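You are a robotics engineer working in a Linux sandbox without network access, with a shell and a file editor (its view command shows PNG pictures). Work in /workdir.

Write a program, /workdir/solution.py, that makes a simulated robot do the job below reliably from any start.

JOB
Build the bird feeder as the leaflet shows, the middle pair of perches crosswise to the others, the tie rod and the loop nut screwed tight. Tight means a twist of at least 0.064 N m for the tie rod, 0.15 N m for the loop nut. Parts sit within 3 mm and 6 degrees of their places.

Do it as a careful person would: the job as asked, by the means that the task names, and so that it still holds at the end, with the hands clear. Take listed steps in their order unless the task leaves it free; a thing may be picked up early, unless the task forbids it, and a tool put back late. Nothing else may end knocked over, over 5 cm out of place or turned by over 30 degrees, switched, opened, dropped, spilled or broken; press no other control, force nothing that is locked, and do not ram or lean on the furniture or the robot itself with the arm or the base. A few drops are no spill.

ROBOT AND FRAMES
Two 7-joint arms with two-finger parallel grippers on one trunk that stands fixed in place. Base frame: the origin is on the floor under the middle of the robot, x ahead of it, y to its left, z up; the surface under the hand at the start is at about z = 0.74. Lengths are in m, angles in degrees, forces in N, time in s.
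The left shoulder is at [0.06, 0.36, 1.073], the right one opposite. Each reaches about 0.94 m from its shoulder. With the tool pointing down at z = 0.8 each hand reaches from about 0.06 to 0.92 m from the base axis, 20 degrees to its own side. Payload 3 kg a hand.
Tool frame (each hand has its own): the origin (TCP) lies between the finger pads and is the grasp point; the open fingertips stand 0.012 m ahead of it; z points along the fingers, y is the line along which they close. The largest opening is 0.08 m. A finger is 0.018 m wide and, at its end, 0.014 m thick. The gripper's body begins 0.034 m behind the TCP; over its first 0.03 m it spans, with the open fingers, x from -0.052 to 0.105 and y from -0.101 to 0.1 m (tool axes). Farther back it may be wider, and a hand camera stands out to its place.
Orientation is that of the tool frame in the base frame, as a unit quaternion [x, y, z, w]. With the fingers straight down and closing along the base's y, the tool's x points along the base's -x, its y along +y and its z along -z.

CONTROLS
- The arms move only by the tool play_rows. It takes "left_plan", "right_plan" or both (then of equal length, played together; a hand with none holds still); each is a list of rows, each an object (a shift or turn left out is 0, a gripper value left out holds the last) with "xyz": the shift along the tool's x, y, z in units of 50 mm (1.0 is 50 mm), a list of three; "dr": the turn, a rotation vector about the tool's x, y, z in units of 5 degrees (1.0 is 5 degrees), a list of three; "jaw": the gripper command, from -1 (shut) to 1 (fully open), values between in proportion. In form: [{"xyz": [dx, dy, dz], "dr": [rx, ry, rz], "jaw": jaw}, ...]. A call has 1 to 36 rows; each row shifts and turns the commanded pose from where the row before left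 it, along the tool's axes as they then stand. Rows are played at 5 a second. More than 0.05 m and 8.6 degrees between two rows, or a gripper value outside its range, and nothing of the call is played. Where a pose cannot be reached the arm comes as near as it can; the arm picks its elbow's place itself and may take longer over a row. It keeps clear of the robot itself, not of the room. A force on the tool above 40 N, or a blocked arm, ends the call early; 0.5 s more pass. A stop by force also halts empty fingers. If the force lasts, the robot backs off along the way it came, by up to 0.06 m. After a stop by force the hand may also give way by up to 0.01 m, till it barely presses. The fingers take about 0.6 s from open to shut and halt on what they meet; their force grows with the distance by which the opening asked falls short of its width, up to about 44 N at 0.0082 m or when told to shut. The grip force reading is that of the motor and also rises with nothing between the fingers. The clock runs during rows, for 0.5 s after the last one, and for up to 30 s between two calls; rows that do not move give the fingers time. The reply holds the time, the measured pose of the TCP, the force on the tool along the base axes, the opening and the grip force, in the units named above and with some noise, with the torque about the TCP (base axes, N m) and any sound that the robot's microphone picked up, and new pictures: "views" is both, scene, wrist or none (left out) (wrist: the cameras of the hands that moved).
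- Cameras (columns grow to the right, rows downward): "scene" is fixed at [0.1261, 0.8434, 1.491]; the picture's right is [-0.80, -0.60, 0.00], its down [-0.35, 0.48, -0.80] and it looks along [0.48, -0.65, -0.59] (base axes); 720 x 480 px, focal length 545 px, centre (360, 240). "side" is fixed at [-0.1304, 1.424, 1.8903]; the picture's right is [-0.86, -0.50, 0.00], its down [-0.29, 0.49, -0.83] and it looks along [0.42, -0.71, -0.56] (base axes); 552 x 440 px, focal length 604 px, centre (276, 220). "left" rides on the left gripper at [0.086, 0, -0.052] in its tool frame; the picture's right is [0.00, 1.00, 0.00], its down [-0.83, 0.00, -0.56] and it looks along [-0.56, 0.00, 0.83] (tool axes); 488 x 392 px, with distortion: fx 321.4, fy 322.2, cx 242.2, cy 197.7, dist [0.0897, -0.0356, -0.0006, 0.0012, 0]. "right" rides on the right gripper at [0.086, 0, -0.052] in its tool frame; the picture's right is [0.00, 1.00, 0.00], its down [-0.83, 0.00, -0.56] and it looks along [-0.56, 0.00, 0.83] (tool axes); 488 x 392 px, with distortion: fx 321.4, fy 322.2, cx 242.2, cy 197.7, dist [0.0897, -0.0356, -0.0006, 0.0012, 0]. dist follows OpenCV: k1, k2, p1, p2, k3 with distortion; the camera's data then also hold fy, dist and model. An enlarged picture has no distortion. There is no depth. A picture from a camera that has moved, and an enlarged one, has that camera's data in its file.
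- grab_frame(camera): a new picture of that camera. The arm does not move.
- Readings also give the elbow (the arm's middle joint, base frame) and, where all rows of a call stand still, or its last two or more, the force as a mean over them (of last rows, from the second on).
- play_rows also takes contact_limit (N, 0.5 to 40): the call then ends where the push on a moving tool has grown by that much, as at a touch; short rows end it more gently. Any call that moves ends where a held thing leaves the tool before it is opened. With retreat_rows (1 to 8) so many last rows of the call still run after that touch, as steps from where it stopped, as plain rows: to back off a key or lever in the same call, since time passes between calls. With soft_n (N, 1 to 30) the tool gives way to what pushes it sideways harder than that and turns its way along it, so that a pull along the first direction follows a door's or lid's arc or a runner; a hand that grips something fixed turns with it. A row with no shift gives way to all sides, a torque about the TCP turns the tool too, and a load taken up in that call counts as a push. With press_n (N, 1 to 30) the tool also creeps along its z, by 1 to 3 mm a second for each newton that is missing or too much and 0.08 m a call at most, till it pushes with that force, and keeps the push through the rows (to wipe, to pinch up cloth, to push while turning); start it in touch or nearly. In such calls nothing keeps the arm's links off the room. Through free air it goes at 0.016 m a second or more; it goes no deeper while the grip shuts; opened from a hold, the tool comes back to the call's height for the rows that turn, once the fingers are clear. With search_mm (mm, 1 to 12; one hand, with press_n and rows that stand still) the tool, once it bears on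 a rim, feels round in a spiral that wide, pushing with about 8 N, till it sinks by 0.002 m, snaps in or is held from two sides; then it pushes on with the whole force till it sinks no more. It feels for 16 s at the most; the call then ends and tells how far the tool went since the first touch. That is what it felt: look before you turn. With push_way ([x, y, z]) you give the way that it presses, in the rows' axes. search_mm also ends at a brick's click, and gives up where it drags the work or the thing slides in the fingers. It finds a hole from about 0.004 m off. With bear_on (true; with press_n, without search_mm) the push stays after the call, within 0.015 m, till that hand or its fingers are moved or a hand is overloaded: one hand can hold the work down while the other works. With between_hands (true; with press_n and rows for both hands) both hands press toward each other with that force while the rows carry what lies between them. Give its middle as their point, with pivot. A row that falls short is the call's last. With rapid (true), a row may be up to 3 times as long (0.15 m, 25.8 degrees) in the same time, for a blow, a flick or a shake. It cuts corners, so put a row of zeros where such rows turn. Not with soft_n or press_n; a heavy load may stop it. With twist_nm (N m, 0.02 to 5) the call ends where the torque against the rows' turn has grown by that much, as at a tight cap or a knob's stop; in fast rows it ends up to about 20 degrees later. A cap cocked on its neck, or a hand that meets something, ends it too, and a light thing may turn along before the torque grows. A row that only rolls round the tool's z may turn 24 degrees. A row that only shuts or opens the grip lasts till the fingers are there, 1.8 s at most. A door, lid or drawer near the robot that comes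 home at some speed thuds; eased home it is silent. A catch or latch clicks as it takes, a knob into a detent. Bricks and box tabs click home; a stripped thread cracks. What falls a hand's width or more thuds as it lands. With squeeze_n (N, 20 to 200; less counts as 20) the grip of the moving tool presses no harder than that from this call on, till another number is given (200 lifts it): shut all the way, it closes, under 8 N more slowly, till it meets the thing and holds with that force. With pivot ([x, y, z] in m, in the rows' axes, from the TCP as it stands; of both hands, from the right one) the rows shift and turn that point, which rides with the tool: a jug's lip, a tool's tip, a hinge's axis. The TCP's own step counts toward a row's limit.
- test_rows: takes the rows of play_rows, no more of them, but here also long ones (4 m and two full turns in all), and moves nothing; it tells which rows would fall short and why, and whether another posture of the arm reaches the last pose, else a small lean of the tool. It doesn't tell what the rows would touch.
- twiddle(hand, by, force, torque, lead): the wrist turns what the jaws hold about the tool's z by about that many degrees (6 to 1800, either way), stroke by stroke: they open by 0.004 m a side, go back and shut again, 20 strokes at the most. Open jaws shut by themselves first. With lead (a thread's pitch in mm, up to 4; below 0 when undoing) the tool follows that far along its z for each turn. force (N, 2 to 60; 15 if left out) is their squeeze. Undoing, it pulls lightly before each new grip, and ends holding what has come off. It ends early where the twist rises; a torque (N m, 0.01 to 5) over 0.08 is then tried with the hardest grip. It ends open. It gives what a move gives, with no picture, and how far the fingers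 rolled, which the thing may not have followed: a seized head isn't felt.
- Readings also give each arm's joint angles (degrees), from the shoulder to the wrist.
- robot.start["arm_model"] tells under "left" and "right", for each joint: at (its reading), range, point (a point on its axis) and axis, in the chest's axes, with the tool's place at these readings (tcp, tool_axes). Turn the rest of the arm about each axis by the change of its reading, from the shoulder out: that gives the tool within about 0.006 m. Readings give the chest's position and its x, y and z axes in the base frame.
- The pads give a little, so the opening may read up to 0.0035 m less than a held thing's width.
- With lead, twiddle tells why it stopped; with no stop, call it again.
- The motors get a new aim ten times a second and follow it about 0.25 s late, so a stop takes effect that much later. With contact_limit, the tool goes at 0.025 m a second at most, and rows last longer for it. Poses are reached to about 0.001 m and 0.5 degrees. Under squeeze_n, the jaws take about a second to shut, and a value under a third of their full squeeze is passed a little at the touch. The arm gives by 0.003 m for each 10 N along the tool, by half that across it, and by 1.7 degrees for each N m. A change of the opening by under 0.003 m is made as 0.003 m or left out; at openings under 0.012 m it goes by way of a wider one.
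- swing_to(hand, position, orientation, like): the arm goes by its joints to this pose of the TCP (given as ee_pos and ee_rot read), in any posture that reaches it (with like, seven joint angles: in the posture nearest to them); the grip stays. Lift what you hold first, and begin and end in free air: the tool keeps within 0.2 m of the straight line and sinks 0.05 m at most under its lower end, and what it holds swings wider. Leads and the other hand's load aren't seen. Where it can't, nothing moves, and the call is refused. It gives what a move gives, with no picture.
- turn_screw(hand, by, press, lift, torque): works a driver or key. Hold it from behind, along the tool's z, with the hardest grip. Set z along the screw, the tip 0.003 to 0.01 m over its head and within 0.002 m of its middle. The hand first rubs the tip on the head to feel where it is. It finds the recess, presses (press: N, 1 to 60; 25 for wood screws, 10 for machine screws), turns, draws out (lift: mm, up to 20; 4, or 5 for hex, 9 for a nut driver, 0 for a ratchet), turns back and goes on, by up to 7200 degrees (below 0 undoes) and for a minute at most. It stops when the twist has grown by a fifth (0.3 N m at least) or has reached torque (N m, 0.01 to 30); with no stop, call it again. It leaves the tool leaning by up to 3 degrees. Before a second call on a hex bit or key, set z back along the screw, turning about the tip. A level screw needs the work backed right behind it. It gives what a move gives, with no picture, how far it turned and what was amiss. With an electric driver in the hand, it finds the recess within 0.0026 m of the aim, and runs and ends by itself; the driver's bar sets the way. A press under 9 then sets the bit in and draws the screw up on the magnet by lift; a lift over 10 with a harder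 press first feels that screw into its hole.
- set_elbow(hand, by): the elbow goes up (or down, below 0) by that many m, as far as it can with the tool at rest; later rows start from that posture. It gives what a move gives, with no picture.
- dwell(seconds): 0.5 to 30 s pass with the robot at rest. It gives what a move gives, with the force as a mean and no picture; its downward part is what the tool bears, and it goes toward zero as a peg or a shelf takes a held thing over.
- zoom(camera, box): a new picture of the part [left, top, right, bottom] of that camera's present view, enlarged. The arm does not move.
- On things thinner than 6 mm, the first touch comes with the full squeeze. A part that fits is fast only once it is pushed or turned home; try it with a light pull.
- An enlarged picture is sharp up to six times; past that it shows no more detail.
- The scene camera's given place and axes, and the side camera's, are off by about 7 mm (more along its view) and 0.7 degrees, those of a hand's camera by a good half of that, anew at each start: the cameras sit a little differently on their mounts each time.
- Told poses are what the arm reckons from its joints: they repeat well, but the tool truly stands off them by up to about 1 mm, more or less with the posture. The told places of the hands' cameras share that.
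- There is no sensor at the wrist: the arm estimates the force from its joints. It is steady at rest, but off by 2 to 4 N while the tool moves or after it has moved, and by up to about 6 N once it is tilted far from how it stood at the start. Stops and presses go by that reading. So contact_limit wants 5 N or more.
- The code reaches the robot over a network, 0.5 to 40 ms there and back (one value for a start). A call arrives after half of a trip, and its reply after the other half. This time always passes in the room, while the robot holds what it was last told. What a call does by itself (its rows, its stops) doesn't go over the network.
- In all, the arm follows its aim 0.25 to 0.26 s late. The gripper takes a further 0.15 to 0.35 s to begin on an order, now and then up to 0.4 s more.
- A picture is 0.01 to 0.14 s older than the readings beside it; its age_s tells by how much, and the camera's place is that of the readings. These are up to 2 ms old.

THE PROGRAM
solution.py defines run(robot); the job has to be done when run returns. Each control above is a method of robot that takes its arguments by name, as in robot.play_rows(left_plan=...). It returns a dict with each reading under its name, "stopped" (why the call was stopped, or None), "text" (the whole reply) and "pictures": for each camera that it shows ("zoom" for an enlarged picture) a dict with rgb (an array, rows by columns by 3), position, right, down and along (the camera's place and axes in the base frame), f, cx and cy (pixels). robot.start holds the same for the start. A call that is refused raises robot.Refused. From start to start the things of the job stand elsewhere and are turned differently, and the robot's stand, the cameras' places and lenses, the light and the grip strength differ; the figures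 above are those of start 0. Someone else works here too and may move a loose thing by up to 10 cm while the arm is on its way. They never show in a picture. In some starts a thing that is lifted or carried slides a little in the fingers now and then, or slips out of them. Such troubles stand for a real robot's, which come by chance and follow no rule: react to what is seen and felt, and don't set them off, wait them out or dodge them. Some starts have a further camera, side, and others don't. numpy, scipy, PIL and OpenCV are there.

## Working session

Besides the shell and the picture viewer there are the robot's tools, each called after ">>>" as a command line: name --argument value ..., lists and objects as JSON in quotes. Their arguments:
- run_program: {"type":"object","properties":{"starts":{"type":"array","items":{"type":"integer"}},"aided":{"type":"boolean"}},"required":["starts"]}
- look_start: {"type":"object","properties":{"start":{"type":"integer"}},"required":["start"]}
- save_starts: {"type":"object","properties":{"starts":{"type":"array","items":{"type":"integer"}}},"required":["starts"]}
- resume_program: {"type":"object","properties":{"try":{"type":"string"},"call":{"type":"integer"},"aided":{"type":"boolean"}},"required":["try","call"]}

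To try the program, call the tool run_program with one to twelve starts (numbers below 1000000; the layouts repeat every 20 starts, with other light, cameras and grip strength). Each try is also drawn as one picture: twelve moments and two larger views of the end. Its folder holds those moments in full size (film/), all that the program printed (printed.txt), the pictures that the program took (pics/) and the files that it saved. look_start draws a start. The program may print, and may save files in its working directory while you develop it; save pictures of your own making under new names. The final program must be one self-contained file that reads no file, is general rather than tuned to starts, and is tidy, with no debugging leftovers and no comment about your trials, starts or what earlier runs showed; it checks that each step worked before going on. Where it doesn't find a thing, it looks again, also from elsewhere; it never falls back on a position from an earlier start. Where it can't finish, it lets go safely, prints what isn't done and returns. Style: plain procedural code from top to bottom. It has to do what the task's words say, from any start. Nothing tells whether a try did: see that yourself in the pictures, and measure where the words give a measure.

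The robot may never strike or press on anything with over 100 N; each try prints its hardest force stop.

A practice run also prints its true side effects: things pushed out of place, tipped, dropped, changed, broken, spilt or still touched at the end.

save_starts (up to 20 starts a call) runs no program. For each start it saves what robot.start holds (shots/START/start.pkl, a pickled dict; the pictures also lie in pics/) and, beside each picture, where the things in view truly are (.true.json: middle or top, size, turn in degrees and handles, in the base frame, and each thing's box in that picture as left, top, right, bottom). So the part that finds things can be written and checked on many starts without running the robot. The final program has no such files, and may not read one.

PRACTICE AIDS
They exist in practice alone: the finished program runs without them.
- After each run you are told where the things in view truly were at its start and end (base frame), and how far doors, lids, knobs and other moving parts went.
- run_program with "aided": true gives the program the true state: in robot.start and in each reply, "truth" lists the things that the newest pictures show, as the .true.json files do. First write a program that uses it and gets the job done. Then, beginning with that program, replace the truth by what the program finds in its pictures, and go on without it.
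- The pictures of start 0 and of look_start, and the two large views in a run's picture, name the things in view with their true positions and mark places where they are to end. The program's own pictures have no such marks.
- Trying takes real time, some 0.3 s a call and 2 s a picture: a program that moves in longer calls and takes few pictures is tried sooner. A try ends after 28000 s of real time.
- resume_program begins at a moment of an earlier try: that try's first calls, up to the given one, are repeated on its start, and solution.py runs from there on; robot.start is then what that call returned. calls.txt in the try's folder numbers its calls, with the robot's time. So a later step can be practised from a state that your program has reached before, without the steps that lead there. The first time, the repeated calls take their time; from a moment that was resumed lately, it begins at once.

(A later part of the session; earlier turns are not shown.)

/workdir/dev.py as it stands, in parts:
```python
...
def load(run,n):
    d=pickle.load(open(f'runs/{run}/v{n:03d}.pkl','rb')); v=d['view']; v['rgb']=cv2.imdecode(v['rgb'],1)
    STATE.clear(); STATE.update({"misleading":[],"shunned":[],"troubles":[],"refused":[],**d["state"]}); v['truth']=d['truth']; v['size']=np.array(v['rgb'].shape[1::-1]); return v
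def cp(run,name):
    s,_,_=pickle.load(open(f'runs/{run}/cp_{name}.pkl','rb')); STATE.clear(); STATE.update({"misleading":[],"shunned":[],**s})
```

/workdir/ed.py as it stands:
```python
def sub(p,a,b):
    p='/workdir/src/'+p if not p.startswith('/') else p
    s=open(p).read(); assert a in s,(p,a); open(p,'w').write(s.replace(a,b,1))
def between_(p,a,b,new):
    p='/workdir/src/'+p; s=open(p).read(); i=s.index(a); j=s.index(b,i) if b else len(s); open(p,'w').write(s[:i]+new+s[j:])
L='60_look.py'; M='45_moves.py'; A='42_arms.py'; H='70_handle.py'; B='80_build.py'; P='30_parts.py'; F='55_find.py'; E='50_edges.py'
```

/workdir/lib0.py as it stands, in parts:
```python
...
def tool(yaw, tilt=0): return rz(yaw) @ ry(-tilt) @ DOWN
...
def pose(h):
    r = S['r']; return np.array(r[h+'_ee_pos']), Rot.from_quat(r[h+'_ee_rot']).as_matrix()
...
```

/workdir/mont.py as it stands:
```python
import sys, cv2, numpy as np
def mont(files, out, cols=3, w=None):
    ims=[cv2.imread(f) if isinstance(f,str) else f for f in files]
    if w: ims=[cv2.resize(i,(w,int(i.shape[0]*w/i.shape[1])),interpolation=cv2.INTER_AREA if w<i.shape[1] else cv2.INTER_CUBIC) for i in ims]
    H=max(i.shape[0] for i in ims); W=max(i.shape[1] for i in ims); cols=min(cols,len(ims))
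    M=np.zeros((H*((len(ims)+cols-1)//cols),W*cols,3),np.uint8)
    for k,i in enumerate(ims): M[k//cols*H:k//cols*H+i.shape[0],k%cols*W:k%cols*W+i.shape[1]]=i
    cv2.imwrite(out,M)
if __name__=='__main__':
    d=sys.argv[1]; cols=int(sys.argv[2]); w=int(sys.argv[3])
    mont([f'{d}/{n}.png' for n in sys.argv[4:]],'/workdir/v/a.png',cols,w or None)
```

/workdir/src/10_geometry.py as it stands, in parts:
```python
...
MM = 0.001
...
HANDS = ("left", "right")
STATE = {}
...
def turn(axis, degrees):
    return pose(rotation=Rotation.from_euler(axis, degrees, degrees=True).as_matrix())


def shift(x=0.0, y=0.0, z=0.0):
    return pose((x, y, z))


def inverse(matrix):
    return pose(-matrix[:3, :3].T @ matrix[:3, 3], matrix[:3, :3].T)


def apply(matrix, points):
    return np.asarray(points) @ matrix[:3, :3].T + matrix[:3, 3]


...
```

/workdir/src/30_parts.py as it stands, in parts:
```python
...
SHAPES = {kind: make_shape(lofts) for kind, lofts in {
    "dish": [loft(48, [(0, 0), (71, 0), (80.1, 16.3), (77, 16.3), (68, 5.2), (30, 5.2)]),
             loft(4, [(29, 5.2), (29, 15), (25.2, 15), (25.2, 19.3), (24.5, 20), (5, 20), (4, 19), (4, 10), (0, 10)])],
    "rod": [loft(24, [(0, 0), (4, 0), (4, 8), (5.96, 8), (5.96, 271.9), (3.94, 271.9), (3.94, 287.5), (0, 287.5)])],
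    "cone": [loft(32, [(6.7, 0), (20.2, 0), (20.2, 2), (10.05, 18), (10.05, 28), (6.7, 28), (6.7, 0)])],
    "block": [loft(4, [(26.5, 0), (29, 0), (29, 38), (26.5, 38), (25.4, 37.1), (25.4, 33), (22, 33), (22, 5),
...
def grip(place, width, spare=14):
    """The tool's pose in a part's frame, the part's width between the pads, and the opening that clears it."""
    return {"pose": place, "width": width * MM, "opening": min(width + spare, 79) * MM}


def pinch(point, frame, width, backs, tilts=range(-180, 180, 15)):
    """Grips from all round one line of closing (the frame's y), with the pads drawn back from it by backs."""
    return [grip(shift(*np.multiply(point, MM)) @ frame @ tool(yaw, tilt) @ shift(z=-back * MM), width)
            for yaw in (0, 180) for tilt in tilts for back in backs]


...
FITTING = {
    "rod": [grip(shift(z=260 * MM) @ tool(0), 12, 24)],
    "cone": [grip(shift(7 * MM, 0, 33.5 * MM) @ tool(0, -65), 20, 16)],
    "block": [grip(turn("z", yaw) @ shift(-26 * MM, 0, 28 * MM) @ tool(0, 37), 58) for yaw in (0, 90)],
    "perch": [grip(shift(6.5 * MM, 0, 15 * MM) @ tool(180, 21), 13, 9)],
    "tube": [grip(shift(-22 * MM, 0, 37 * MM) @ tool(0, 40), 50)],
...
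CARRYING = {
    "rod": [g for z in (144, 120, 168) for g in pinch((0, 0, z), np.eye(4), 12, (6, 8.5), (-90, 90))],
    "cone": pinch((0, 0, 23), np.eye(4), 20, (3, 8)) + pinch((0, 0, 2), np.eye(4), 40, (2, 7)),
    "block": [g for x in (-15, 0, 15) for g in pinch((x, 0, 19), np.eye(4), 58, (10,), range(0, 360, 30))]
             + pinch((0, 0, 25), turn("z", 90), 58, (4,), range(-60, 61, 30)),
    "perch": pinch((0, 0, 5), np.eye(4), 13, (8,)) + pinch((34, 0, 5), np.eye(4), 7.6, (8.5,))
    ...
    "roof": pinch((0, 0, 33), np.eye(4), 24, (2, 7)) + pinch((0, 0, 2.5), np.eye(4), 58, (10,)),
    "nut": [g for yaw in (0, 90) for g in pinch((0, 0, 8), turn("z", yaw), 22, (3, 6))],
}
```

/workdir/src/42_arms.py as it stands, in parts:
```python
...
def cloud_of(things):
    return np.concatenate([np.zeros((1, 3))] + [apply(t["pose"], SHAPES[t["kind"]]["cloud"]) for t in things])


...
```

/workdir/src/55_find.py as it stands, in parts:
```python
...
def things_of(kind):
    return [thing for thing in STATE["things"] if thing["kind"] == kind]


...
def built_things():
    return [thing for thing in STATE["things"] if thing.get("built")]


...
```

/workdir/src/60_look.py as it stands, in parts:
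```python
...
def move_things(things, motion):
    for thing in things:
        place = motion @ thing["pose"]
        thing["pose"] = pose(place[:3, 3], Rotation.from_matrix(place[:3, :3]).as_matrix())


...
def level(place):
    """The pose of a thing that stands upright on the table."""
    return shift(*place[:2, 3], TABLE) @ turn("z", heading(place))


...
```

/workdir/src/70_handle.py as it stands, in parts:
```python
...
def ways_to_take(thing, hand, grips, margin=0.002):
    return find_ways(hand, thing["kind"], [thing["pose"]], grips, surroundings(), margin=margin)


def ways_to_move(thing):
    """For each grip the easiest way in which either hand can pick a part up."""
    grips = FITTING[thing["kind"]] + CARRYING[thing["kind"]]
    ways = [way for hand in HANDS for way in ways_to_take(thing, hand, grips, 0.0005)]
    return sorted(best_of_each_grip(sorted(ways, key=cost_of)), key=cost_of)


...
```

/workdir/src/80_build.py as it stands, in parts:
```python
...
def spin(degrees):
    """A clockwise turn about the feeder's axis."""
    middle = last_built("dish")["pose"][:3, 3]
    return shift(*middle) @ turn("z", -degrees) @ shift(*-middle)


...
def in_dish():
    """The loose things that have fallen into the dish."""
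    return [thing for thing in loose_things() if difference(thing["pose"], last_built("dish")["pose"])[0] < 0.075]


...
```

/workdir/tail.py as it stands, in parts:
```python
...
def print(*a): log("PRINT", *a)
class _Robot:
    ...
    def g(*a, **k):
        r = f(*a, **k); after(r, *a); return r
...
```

View /workdir/v/a.png

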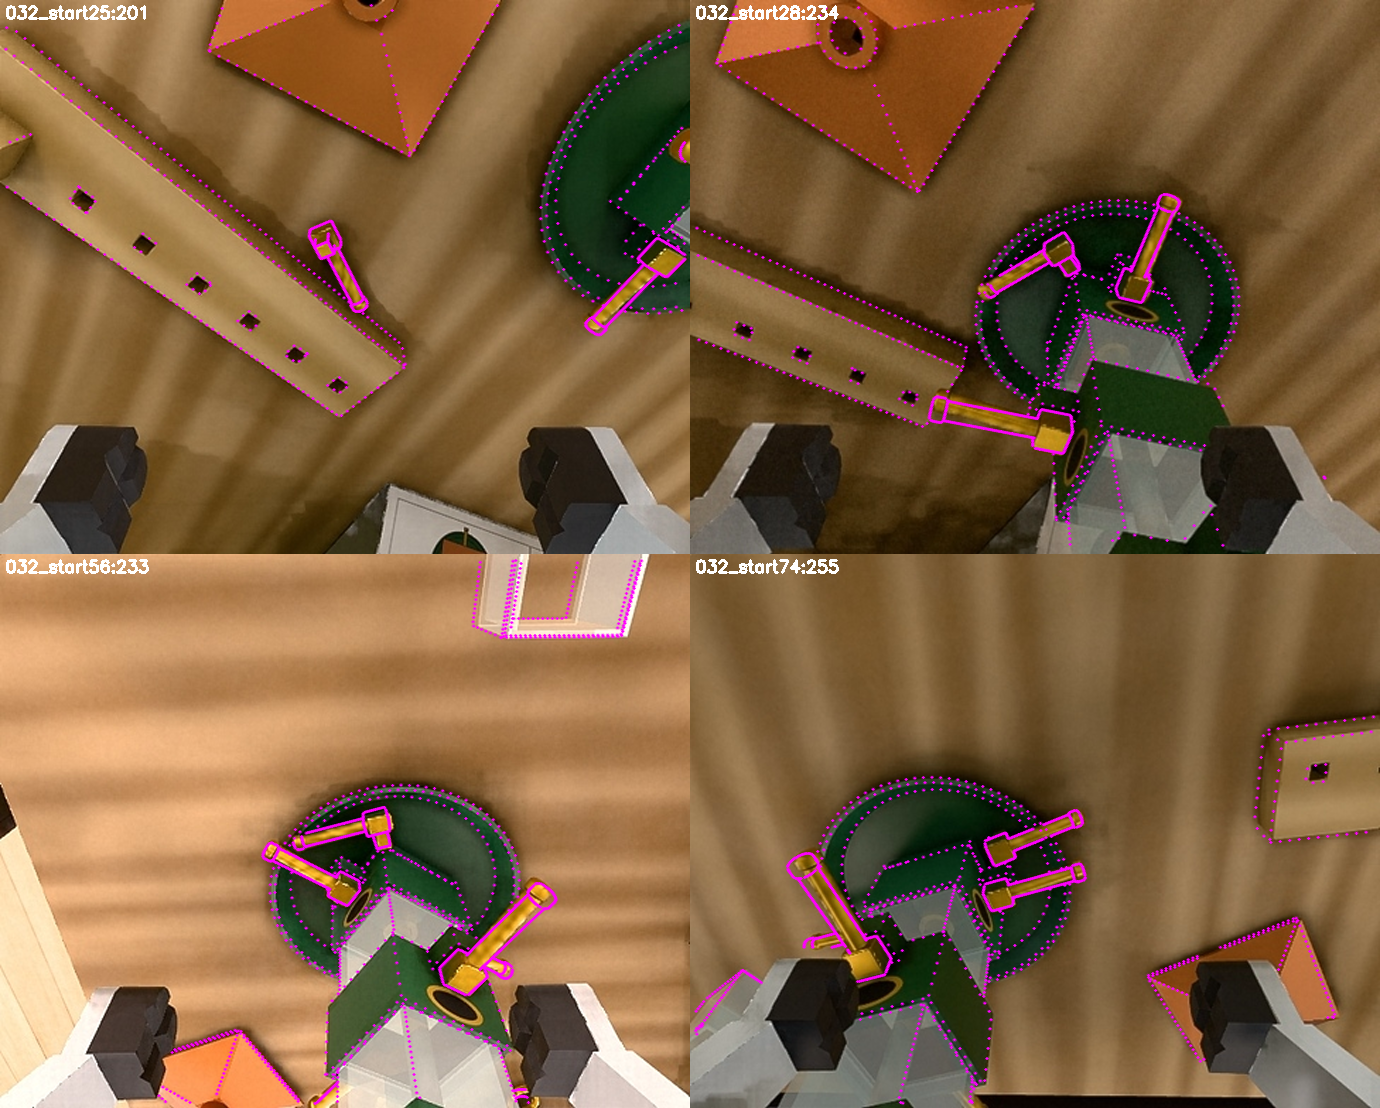

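```bash
cd /workdir && cat > t53.py <<'EOF'
# random settled perch poses by the rack and in the dish (crude height-map settling)
exec(open('dev.py').read())
rng=np.random.default_rng(1)
C=np.vstack([SHAPES['perch']['cloud'],SHAPES['perch']['corners'][::3]]); com=np.array([.015,0,.003]); C=C-com
def h_rack(p):
    x,y=p[...,0],p[...,1]
    return np.where((np.abs(x)<.015)&(np.abs(y)<.015),.06,np.where((x>-.022)&(x<.248)&(y>-.02)&(y<.04),.022,0))
def h_dish(p):
    x,y=p[...,0],p[...,1]; r=np.hypot(x,y)
    h=np.interp(r,[0,.068,.077,.080,.0801],[.0052,.0052,.0163,.0163,0])
    h=np.where((np.abs(x)<.047)&(np.abs(y)<.009),.037,h)
    return np.where((np.abs(x)<.029)&(np.abs(y)<.029),.2,h)
def settle_(h,xy):
    R=Rotation.random(random_state=rng)
    def z(R,xy):
        P=np.einsum('nij,kj->nki',R.as_matrix().reshape(-1,3,3),C); P[...,:2]+=xy.reshape(-1,1,2); return (h(P)-P[...,2]).max(1)
    best=z(R,xy)[0]
    for it in range(160):
        s=0.25*rng.random()**2+.005
        dR=Rotation.from_rotvec(rng.normal(0,s,(40,3))*(1,1,.3))*R; d=rng.normal(0,s*.008,(40,2)); zs=z(dR,xy+d); k=np.argmin(zs+.1*np.linalg.norm(d,axis=1))
        if zs[k]+.1*np.linalg.norm(d[k])<best: R,xy,best=dR[k],xy+d[k],zs[k]
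    return pose((*xy,best),R.as_matrix())@shift(*-com)
out={'rack':[],'dish':[]}
while len(out['rack'])<120:
    p=settle_(h_rack,np.array([rng.uniform(.03,.26),rng.uniform(-.045,.065)]))
    if apply(p,com)[2]<.04: out['rack'].append(p)
while len(out['dish'])<80:
    a=rng.uniform(0,6.28); p=settle_(h_dish,rng.uniform(.04,.1)*np.array([np.cos(a),np.sin(a)]))
    if apply(p,com)[2]<.03: out['dish'].append(p)
pickle.dump(out,open('v/falls.pkl','wb'))
EOF
time python3 t53.py
cat > t54.py <<'EOF'
exec(open('dev.py').read())
falls=pickle.load(open('v/falls.pkl','rb'))
def narrow(gs,spare): return [{**g,'opening':g['width']+spare*MM} for g in gs]
base=FITTING['perch']+CARRYING['perch']
sets={'base':base,'narrow':narrow(base,6),
 'peg':narrow([g for yaw in (0,90) for g in pinch((0,0,-7),turn('z',yaw),8,(6,))],7),
 'bar':narrow([g for x in (20,34,46) for a in range(0,180,30) for g in pinch((x,0,5),turn('x',a),7.6,(8.5,))],7)}
where=sys.argv[1]; res=[]
runs=sorted(glob.glob('runs/032_*')+glob.glob('runs/030_*'))
for i,p in enumerate(falls[where]):
    cp(runs[i%len(runs)][5:],('s4','s8','s11')[i%3]); STATE['troubles']=[]
    frame=things_of('rack')[0]['pose'] if where=='rack' else level(min((t for t in built_things() if t['kind']=='block'),key=lambda t:t['pose'][2,3])['pose'])
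    thing=dict(kind='perch',pose=frame@p,score=1)
    if cKDTree(cloud_of(t for t in STATE['things'] if t['kind'] not in ('rack','dish','block'))).query(cloud_of([thing])[1:])[0].min()<.003: continue
    STATE['things'].append(thing); row=[]
    for name,gs in sets.items():
        n=sum(len(ways_to_take(thing,h,gs,.0005)) for h in HANDS); row.append(n)
        if name=='base' and n: break
    res.append(row)
    if not row[0]: print(i,i%3,(p[:3,3]*1000).round(),p[:3,0].round(1),p[:3,2].round(1),row,flush=True)
print(where,len(res),'base fails',sum(not r[0] for r in res),'all fail',sum(not any(r) for r in res))
EOF
(python3 t54.py rack > /tmp/a.txt 2>&1 &  python3 t54.py dish > /tmp/b.txt 2>&1; wait); cat /tmp/a.txt /tmp/b.txt
```

```text
0 0 [162.  62.   7.] [-1.   0.1 -0. ] [-0.1 -1.   0. ] [0, 0, 4, 0]
2 2 [150.  56.   7.] [ 1.   0.2 -0. ] [ 0.2 -1.   0. ] [0, 0, 2, 0]
5 2 [125.  51.  10.] [ 1.   0.2 -0. ] [-0. -0. -1.] [0, 0, 0, 0]
8 2 [ 73. -32.  10.] [-1.  -0.2 -0. ] [ 0.  0. -1.] [0, 0, 5, 0]
10 1 [241. -40.   7.] [-1.   0.1 -0. ] [0.1 1.  0. ] [0, 0, 2, 0]
11 2 [97. 58.  7.] [-1.  -0.1 -0. ] [ 0.1 -1.   0. ] [0, 0, 0, 0]
14 2 [74. 52. 10.] [ 1.  -0.1 -0. ] [-0.  0. -1.] [0, 0, 12, 0]
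15 0 [105.  53.   7.] [-1.  -0.2 -0. ] [-0.2  1.   0. ] [0, 0, 0, 0]
16 1 [200.  69.   8.] [-0.2 -0.9  0.4] [ 1.  -0.1  0.3] [0, 0, 0, 32]
19 1 [112. -31.  12.] [-1.  -0.2 -0.2] [-0.2 -0.   1. ] [0, 0, 0, 0]
20 2 [181. -35.   7.] [ 1.  -0.1 -0. ] [0.1 1.  0. ] [0, 0, 2, 0]
21 0 [ 20. -33.   7.] [ 1.   0.2 -0. ] [ 0.2 -1.   0. ] [0, 0, 0, 0]
22 1 [255. -37.   7.] [-1.  -0.2 -0. ] [-0.2  1.   0. ] [0, 4, 4, 0]
23 2 [89. 31. 31.] [-0.7  0.4 -0.5] [ 0.5  0.9 -0. ] [0, 0, 0, 4]
24 0 [ 74. -40.   7.] [ 1.   0.2 -0. ] [-0.2  1.   0. ] [0, 0, 2, 0]
27 0 [ 47. -40.   7.] [ 0.9  0.4 -0. ] [ 0.4 -0.9  0. ] [0, 0, 0, 0]
28 1 [ 37. -40.   9.] [0.8 0.5 0.4] [ 0.6 -0.8 -0. ] [0, 0, 0, 10]
29 2 [268.  52.   7.] [-0.3 -0.9 -0. ] [ 0.9 -0.3  0. ] [0, 0, 0, 0]
31 1 [26. 72.  8.] [ 0.4 -0.8  0.4] [-0.9 -0.3  0.3] [0, 0, 0, 4]
36 0 [196.  72.   8.] [ 0.1 -0.9  0.4] [1.  0.2 0.2] [0, 0, 0, 25]
37 1 [119.  55.   7.] [-1.   0.2 -0. ] [-0.2 -1.   0. ] [0, 0, 2, 0]
41 2 [261.  46.   7.] [-0.2 -1.  -0. ] [ 1.  -0.2  0. ] [0, 0, 0, 0]
48 0 [271. -33.   7.] [-0.7 -0.7 -0. ] [-0.7  0.7  0. ] [0, 2, 0, 2]
49 1 [123. -29.  10.] [-0.9 -0.3 -0. ] [ 0.  0. -1.] [0, 0, 0, 0]
50 2 [264.  27.   7.] [ 0.7 -0.7 -0. ] [-0.7 -0.7  0. ] [0, 0, 0, 2]
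52 1 [ 53. -38.   7.] [-1. -0. -0.] [-0.  1.  0.] [0, 0, 2, 0]
59 2 [199.  54.   7.] [-1.   0.1 -0. ] [-0.1 -1.   0. ] [0, 0, 0, 0]
61 1 [171.  54.  10.] [ 1.   0.2 -0. ] [-0. -0. -1.] [0, 0, 0, 0]
62 2 [ 86. -38.   7.] [ 1.  -0.2 -0. ] [0.2 1.  0. ] [0, 0, 0, 0]
67 1 [122.  61.   7.] [-1.  -0.2 -0. ] [ 0.2 -1.   0. ] [0, 0, 4, 0]
69 0 [ 58. -39.   7.] [ 1.   0.3 -0. ] [ 0.3 -1.   0. ] [0, 0, 0, 0]
70 1 [283.  60.   7.] [-0.9 -0.4 -0. ] [-0.4  0.9  0. ] [0, 0, 0, 4]
71 2 [167.  65.   9.] [ 0.6 -0.7  0.4] [0.7 0.7 0. ] [0, 0, 0, 15]
77 2 [151.  52.   7.] [ 1.   0.1 -0. ] [ 0.1 -1.   0. ] [0, 0, 4, 0]
80 2 [265. -10.   7.] [-0.2  1.  -0. ] [1.  0.2 0. ] [0, 0, 0, 0]
83 2 [ 68. -33.  10.] [ 0.9 -0.3 -0. ] [-0.  0. -1.] [0, 0, 0, 0]
85 1 [98. 55.  7.] [-0.9  0.5 -0. ] [-0.5 -0.9  0. ] [0, 0, 2, 0]
88 1 [57. 57.  7.] [ 1.  -0.3 -0. ] [0.3 1.  0. ] [0, 0, 0, 0]
89 2 [111.  58.   7.] [ 1.  -0.1 -0. ] [-0.1 -1.   0. ] [0, 0, 2, 0]
90 0 [114.  59.  10.] [ 1.  -0.3 -0. ] [-0.  0. -1.] [0, 0, 0, 0]
91 1 [115. -42.   9.] [-0.7  0.6  0.4] [-0.6 -0.8  0. ] [0, 0, 0, 11]
97 1 [138.  55.   7.] [-1.  -0.1 -0. ] [ 0.1 -1.   0. ] [0, 0, 0, 0]
101 2 [197.  27.  31.] [-0.5  0.6 -0.6] [0.6 0.7 0.3] [0, 0, 0, 3]
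109 1 [199.  75.   8.] [ 0.2 -0.9  0.4] [0.9 0.3 0.3] [0, 0, 0, 14]
111 0 [274.  -7.   8.] [-0.8  0.4  0.4] [0.6 0.8 0.3] [0, 0, 0, 4]
112 1 [27. 55.  7.] [ 1. -0. -0.] [-0. -1.  0.] [0, 0, 0, 0]
113 2 [222. -49.   8.] [-0.   0.9  0.4] [ 0.9 -0.1  0.3] [0, 0, 0, 10]
116 2 [213.  66.   9.] [ 0.3 -0.9  0.5] [0.9 0.4 0.1] [0, 0, 0, 13]
118 1 [ 50. -52.   9.] [-0.2  0.9  0.4] [-1.  -0.3  0.1] [0, 0, 0, 18]
rack 91 base fails 49 all fail 19
1 1 [  8. -56.  12.] [ 0.6  0.8 -0. ] [ 0.8 -0.6  0. ] [0, 0, 0, 0]
2 2 [-47.  36.  13.] [0.5 0.8 0.2] [-0.8  0.5  0.3] [0, 0, 0, 0]
3 0 [-26. -45.  17.] [-0.7  0.7 -0.2] [-0.2  0.2  1. ] [0, 0, 0, 0]
4 1 [-61. -31.  19.] [-0.9 -0.3 -0.4] [-0.5  0.6  0.7] [0, 0, 0, 4]
5 2 [-27. -48.  13.] [ 0.5 -0.9  0.2] [0.9 0.5 0. ] [0, 0, 0, 1]
6 0 [-49. -15.  12.] [ 0.  1. -0.] [-1.  0.  0.] [0, 0, 0, 0]
7 1 [56. 68. 17.] [-0.3 -0.9 -0.2] [-0.8  0.1  0.6] [0, 0, 0, 0]
9 0 [-0. 54. 12.] [ 0.8 -0.6 -0. ] [0.6 0.8 0. ] [0, 0, 0, 0]
10 1 [31. 66. 26.] [ 0.1  0.9 -0.4] [ 0.4 -0.4 -0.8] [0, 0, 0, 11]
12 0 [81. 33. 16.] [-0.9 -0.4 -0.2] [-0.4  0.6  0.7] [0, 0, 0, 0]
13 1 [33. 40. 12.] [-0.8  0.6 -0. ] [-0.6 -0.8  0. ] [0, 0, 0, 0]
14 2 [-24.  78.  25.] [ 0.3  0.9 -0.3] [-0.4 -0.2 -0.9] [0, 0, 6, 5]
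16 1 [-73.  57.   7.] [-0.7 -0.7 -0. ] [ 0.7 -0.7  0. ] [0, 0, 1, 0]
17 2 [17. 37. 12.] [-0.3  0.9  0.1] [0.9 0.3 0.3] [0, 0, 0, 0]
18 0 [ 45. -95.   8.] [-0.4  0.9  0.3] [0.9 0.3 0.3] [0, 0, 0, 16]
19 1 [37. 63. 25.] [ 0.3  0.9 -0.4] [-0.9  0.2 -0.3] [0, 0, 0, 6]
21 0 [ 48. -26.  12.] [-0.7 -0.7 -0. ] [ 0.7 -0.7  0. ] [0, 0, 0, 0]
24 0 [-88.   9.  17.] [ 0.9  0.2 -0.2] [ 0.3 -0.7  0.6] [0, 0, 0, 0]
25 1 [42. 36. 16.] [ 0.9 -0.3  0.2] [ 0.2 -0.1 -1. ] [0, 0, 0, 0]
26 2 [-49.  34.  12.] [ 1.   0.2 -0. ] [ 0.2 -1.   0. ] [0, 0, 0, 0]
27 0 [-52. -26.  12.] [-0.2  1.  -0. ] [1.  0.2 0. ] [0, 0, 0, 0]
28 1 [-58.  11.  12.] [ 0.6  0.8 -0. ] [ 0.8 -0.6 -0. ] [0, 0, 0, 0]
29 2 [ -3. -47.  16.] [ 0.5 -0.8  0.2] [ 0.1 -0.2 -1. ] [0, 0, 0, 0]
33 0 [-31.  36.  13.] [-0.2  1.   0.2] [1.  0.1 0.3] [0, 0, 0, 17]
34 1 [60. 44. 21.] [ 0.7 -0.6 -0.4] [0.6 0.3 0.7] [0, 0, 0, 0]
35 2 [ -6. -81.  23.] [ 0.5  0.8 -0.3] [-0.8  0.5  0.4] [0, 0, 0, 0]
38 2 [-101.  -12.    7.] [ 0.6 -0.8 -0. ] [-0.8 -0.6  0. ] [0, 0, 0, 0]
41 2 [-47.  22.  12.] [-0.1 -1.  -0. ] [-1.   0.1  0. ] [0, 0, 0, 0]
42 0 [-28. -44.  15.] [-0.7  0.7 -0. ] [ 0. -0. -1.] [0, 0, 7, 0]
45 0 [40. 35. 15.] [0.7 0.7 0. ] [ 0.6 -0.6  0.5] [0, 0, 0, 1]
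47 2 [-18. -41.  15.] [ 1.   0.1 -0. ] [-0. -0. -1.] [0, 0, 0, 0]
49 1 [-25.  90.   7.] [-0.9 -0.4 -0. ] [ 0.4 -0.9  0. ] [0, 0, 0, 0]
50 2 [-49. -16.  13.] [-0.1 -1.   0.2] [-1.   0.1  0.3] [0, 0, 0, 0]
51 0 [-50. -21.  12.] [ 0.8 -0.6 -0. ] [-0.6 -0.8  0. ] [0, 0, 0, 0]
52 1 [55. 17. 12.] [ 0.1 -1.  -0. ] [-1.  -0.1  0. ] [0, 0, 0, 0]
53 2 [50. 43. 16.] [-0.9  0.5 -0.1] [-0.4 -0.8 -0.4] [0, 0, 0, 0]
54 0 [56. 14. 12.] [-0.7  0.7 -0. ] [-0.7 -0.7  0. ] [0, 0, 0, 0]
55 1 [-56. -78.   7.] [-0.9  0.5 -0. ] [0.5 0.9 0. ] [0, 0, 1, 0]
56 2 [34. 43. 12.] [-1.   0.1 -0. ] [-0.1 -1.   0. ] [0, 0, 0, 0]
57 0 [ 9. 42. 15.] [-1.   0.2 -0. ] [ 0. -0. -1.] [0, 0, 3, 0]
58 1 [-16. -99.  10.] [-0.8  0.7 -0. ] [ 0. -0. -1.] [0, 0, 5, 0]
59 2 [-78. -48.  15.] [ 0.8  0.6 -0. ] [ 0.4 -0.6  0.7] [0, 0, 0, 0]
61 1 [58.  5. 12.] [-0.1 -1.  -0. ] [-1.   0.1  0. ] [0, 0, 0, 0]
63 0 [  2. -67.  16.] [-0.9  0.4 -0.1] [ 0.4  0.8 -0.4] [0, 0, 0, 0]
64 1 [-11. -45.  16.] [-0.6 -0.8  0.2] [-0.2 -0.2 -1. ] [0, 0, 0, 3]
66 0 [43. 36. 12.] [ 0.2 -1.  -0. ] [1.  0.2 0. ] [0, 0, 0, 0]
67 1 [38. 32. 13.] [ 1.  -0.1  0.2] [-0.1 -1.   0.3] [0, 0, 0, 0]
70 1 [-109.    8.    8.] [ 0.7 -0.7  0.3] [0.6 0.8 0.3] [0, 0, 0, 0]
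71 2 [-95. -65.   8.] [0.9 0.2 0.2] [ 0.2 -1.   0.1] [0, 0, 0, 3]
72 0 [ 39. -93.   7.] [ 0.5  0.9 -0. ] [ 0.9 -0.5  0. ] [0, 0, 0, 0]
73 1 [47. 23. 13.] [ 1.  -0.2  0.2] [-0.3 -0.9  0.3] [0, 0, 0, 0]
74 2 [-96.  53.   8.] [ 0.8 -0.5  0.3] [-0.6 -0.8  0.1] [0, 0, 0, 5]
75 0 [ -41. -102.    8.] [0.6 0.8 0.3] [ 0.7 -0.6  0.3] [0, 0, 0, 7]
76 1 [-48.  33.  12.] [ 1.  -0.1 -0.1] [0.1 1.  0.1] [0, 0, 0, 0]
77 2 [-50.  26.  12.] [ 0. -1. -0.] [-1. -0.  0.] [0, 0, 0, 0]
78 0 [-33.  34.  13.] [-0.2  1.   0.2] [-0.9 -0.3  0.3] [0, 0, 0, 6]
79 1 [ 45. -96.   7.] [-1.  0. -0.] [0. 1. 0.] [0, 0, 0, 0]
dish 76 base fails 57 all fail 39
real	0m27.667s
user	0m27.711s
sys	0m0.046s
```

```bash
cd /workdir && cat > e54.py <<'EOF'
from ed import *
sub(P,'''    "nut": [g for yaw in (0, 90) for g in pinch((0, 0, 8), turn("z", yaw), 22, (3, 6))],
}
''','''    "nut": [g for yaw in (0, 90) for g in pinch((0, 0, 8), turn("z", yaw), 22, (3, 6))],
}
# Further grips for a part that has fallen close to something else.
PICKING = {
    "block": [g for side in (1, -1) for g in pinch((0, 25.5 * side, 19), np.eye(4), 7, (13,))],
    "perch": [g for yaw in (0, 90) for g in pinch((0, 0, -7), turn("z", yaw), 8, (6,))]
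             + [g for x in (20, 34, 46) for roll in range(0, 180, 30)
                for g in pinch((x, 0, 5), turn("x", roll), 8, (8.5,))]
             + [grip(shift(22.5 * MM, 0, 5 * MM) @ tool(yaw, tilt) @ shift((head + tip) / 2 * MM, 0, -7 * MM)
                     @ turn("z", (head - tip) * yaw / 90), 59)
                for yaw in (90, -90) for tilt in range(0, 360, 15) for head in (-9, 0, 9) for tip in (-6, 0, 6)],
    "nut": [g for yaw in (30, 60, 120, 150) for g in pinch((0, 0, 8), turn("z", yaw), 22, (6,))],
}
''')
sub(H,'''    """For each grip the easiest way in which either hand can pick a part up."""
    grips = FITTING[thing["kind"]] + CARRYING[thing["kind"]]
    ways = [way for hand in HANDS for way in ways_to_take(thing, hand, grips, 0.0005)]
''','''    """For each grip the easiest way in which either hand can pick a part up, if need be with barely open fingers."""
    usual = FITTING[thing["kind"]] + CARRYING[thing["kind"]]
    narrow = [{**grip, "opening": grip["width"] + 7 * MM} for grip in usual + PICKING.get(thing["kind"], [])]
    ways = []
    for grips in (usual, narrow):
        ways = ways or [way for hand in HANDS for way in ways_to_take(thing, hand, grips, 0.0005)]
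''')
EOF
python3 e54.py
cat > t54.py <<'EOF'
exec(open('dev.py').read())
falls=pickle.load(open('v/falls.pkl','rb'))
gs=[g for g in PICKING['perch'] if g['width']>.05]
print({tuple((apply(inverse(g['pose']),[(-.007,0,.005),(.052,0,.005)])[:,0]*1000).round().tolist()) for g in gs})
where=sys.argv[1]; res=[]
runs=sorted(glob.glob('runs/032_*')+glob.glob('runs/030_*'))
t0=time.time()
for i,p in enumerate(falls[where][:{'rack':120,'dish':50}[where]]):
    cp(runs[i%len(runs)][5:],('s4','s8','s11')[i%3]); STATE['troubles']=[]
    frame=things_of('rack')[0]['pose'] if where=='rack' else level(min((t for t in built_things() if t['kind']=='block'),key=lambda t:t['pose'][2,3])['pose'])
    thing=dict(kind='perch',pose=frame@p,score=1)
    if cKDTree(cloud_of(t for t in STATE['things'] if t['kind'] not in ('rack','dish','block'))).query(cloud_of([thing])[1:])[0].min()<.003: continue
    STATE['things'].append(thing)
    for d in range(5 if where=='dish' else 1):
        n=len(ways_to_move(thing))
        if n: break
        move_things(built_things()+in_dish(),spin(45))
    res.append(n)
    if not n: print(i,i%3,(p[:3,3]*1000).round(),p[:3,0].round(1),p[:3,2].round(1),flush=True)
print(where,len(res),'fails',sum(not r for r in res),time.time()-t0)
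EOF
(python3 t54.py rack > /tmp/a.txt 2>&1 &  python3 t54.py dish > /tmp/b.txt 2>&1; wait); cat /tmp/a.txt /tmp/b.txt
```

```text
{(0.0, -9.0), (0.0, -0.0), (-0.0, 9.0), (-6.0, -9.0), (6.0, -9.0), (-6.0, 0.0), (6.0, -0.0), (-6.0, 9.0), (6.0, 9.0)}
15 0 [105.  53.   7.] [-1.  -0.2 -0. ] [-0.2  1.   0. ]
19 1 [112. -31.  12.] [-1.  -0.2 -0.2] [-0.2 -0.   1. ]
21 0 [ 20. -33.   7.] [ 1.   0.2 -0. ] [ 0.2 -1.   0. ]
27 0 [ 47. -40.   7.] [ 0.9  0.4 -0. ] [ 0.4 -0.9  0. ]
29 2 [268.  52.   7.] [-0.3 -0.9 -0. ] [ 0.9 -0.3  0. ]
59 2 [199.  54.   7.] [-1.   0.1 -0. ] [-0.1 -1.   0. ]
61 1 [171.  54.  10.] [ 1.   0.2 -0. ] [-0. -0. -1.]
62 2 [ 86. -38.   7.] [ 1.  -0.2 -0. ] [0.2 1.  0. ]
69 0 [ 58. -39.   7.] [ 1.   0.3 -0. ] [ 0.3 -1.   0. ]
83 2 [ 68. -33.  10.] [ 0.9 -0.3 -0. ] [-0.  0. -1.]
88 1 [57. 57.  7.] [ 1.  -0.3 -0. ] [0.3 1.  0. ]
90 0 [114.  59.  10.] [ 1.  -0.3 -0. ] [-0.  0. -1.]
97 1 [138.  55.   7.] [-1.  -0.1 -0. ] [ 0.1 -1.   0. ]
112 1 [27. 55.  7.] [ 1. -0. -0.] [-0. -1.  0.]
rack 91 fails 14 18.36582040786743
{(0.0, -9.0), (0.0, -0.0), (-0.0, 9.0), (-6.0, -9.0), (6.0, -9.0), (-6.0, 0.0), (6.0, -0.0), (-6.0, 9.0), (6.0, 9.0)}
1 1 [  8. -56.  12.] [ 0.6  0.8 -0. ] [ 0.8 -0.6  0. ]
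6 0 [-49. -15.  12.] [ 0.  1. -0.] [-1.  0.  0.]
7 1 [56. 68. 17.] [-0.3 -0.9 -0.2] [-0.8  0.1  0.6]
9 0 [-0. 54. 12.] [ 0.8 -0.6 -0. ] [0.6 0.8 0. ]
12 0 [81. 33. 16.] [-0.9 -0.4 -0.2] [-0.4  0.6  0.7]
13 1 [33. 40. 12.] [-0.8  0.6 -0. ] [-0.6 -0.8  0. ]
21 0 [ 48. -26.  12.] [-0.7 -0.7 -0. ] [ 0.7 -0.7  0. ]
24 0 [-88.   9.  17.] [ 0.9  0.2 -0.2] [ 0.3 -0.7  0.6]
25 1 [42. 36. 16.] [ 0.9 -0.3  0.2] [ 0.2 -0.1 -1. ]
26 2 [-49.  34.  12.] [ 1.   0.2 -0. ] [ 0.2 -1.   0. ]
28 1 [-58.  11.  12.] [ 0.6  0.8 -0. ] [ 0.8 -0.6 -0. ]
34 1 [60. 44. 21.] [ 0.7 -0.6 -0.4] [0.6 0.3 0.7]
35 2 [ -6. -81.  23.] [ 0.5  0.8 -0.3] [-0.8  0.5  0.4]
38 2 [-101.  -12.    7.] [ 0.6 -0.8 -0. ] [-0.8 -0.6  0. ]
41 2 [-47.  22.  12.] [-0.1 -1.  -0. ] [-1.   0.1  0. ]
47 2 [-18. -41.  15.] [ 1.   0.1 -0. ] [-0. -0. -1.]
dish 47 fails 16 29.309342861175537
```

```bash
cd /workdir && sed -i 's/turn("z", (head - tip) \* yaw \/ 90)/turn("z", (tip - head) * yaw \/ 90)/' src/30_parts.py && sed -i "s/^    thing=dict(kind='perch',pose=frame@p,score=1)/    thing=dict(kind='perch',pose=frame@p,score=1); [forget(t) for t in loose_things() if t['kind']=='perch']/" t54.py && (python3 t54.py rack > /tmp/a.txt 2>&1 &  python3 t54.py dish > /tmp/b.txt 2>&1; wait); cat /tmp/a.txt; tail -1 /tmp/b.txt
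```

```text
{(9.0, -6.0), (9.0, -0.0), (0.0, -6.0), (0.0, -0.0), (9.0, 6.0), (-9.0, -6.0), (-9.0, 0.0), (-0.0, 6.0), (-9.0, 6.0)}
15 0 [105.  53.   7.] [-1.  -0.2 -0. ] [-0.2  1.   0. ]
19 1 [112. -31.  12.] [-1.  -0.2 -0.2] [-0.2 -0.   1. ]
21 0 [ 20. -33.   7.] [ 1.   0.2 -0. ] [ 0.2 -1.   0. ]
27 0 [ 47. -40.   7.] [ 0.9  0.4 -0. ] [ 0.4 -0.9  0. ]
29 2 [268.  52.   7.] [-0.3 -0.9 -0. ] [ 0.9 -0.3  0. ]
41 2 [261.  46.   7.] [-0.2 -1.  -0. ] [ 1.  -0.2  0. ]
59 2 [199.  54.   7.] [-1.   0.1 -0. ] [-0.1 -1.   0. ]
62 2 [ 86. -38.   7.] [ 1.  -0.2 -0. ] [0.2 1.  0. ]
69 0 [ 58. -39.   7.] [ 1.   0.3 -0. ] [ 0.3 -1.   0. ]
75 0 [88. 59. 12.] [-1.  -0.2 -0.2] [-0.2 -0.   1. ]
80 2 [265. -10.   7.] [-0.2  1.  -0. ] [1.  0.2 0. ]
83 2 [ 68. -33.  10.] [ 0.9 -0.3 -0. ] [-0.  0. -1.]
88 1 [57. 57.  7.] [ 1.  -0.3 -0. ] [0.3 1.  0. ]
rack 120 fails 13 24.252822637557983
dish 49 fails 19 32.586392879486084
```

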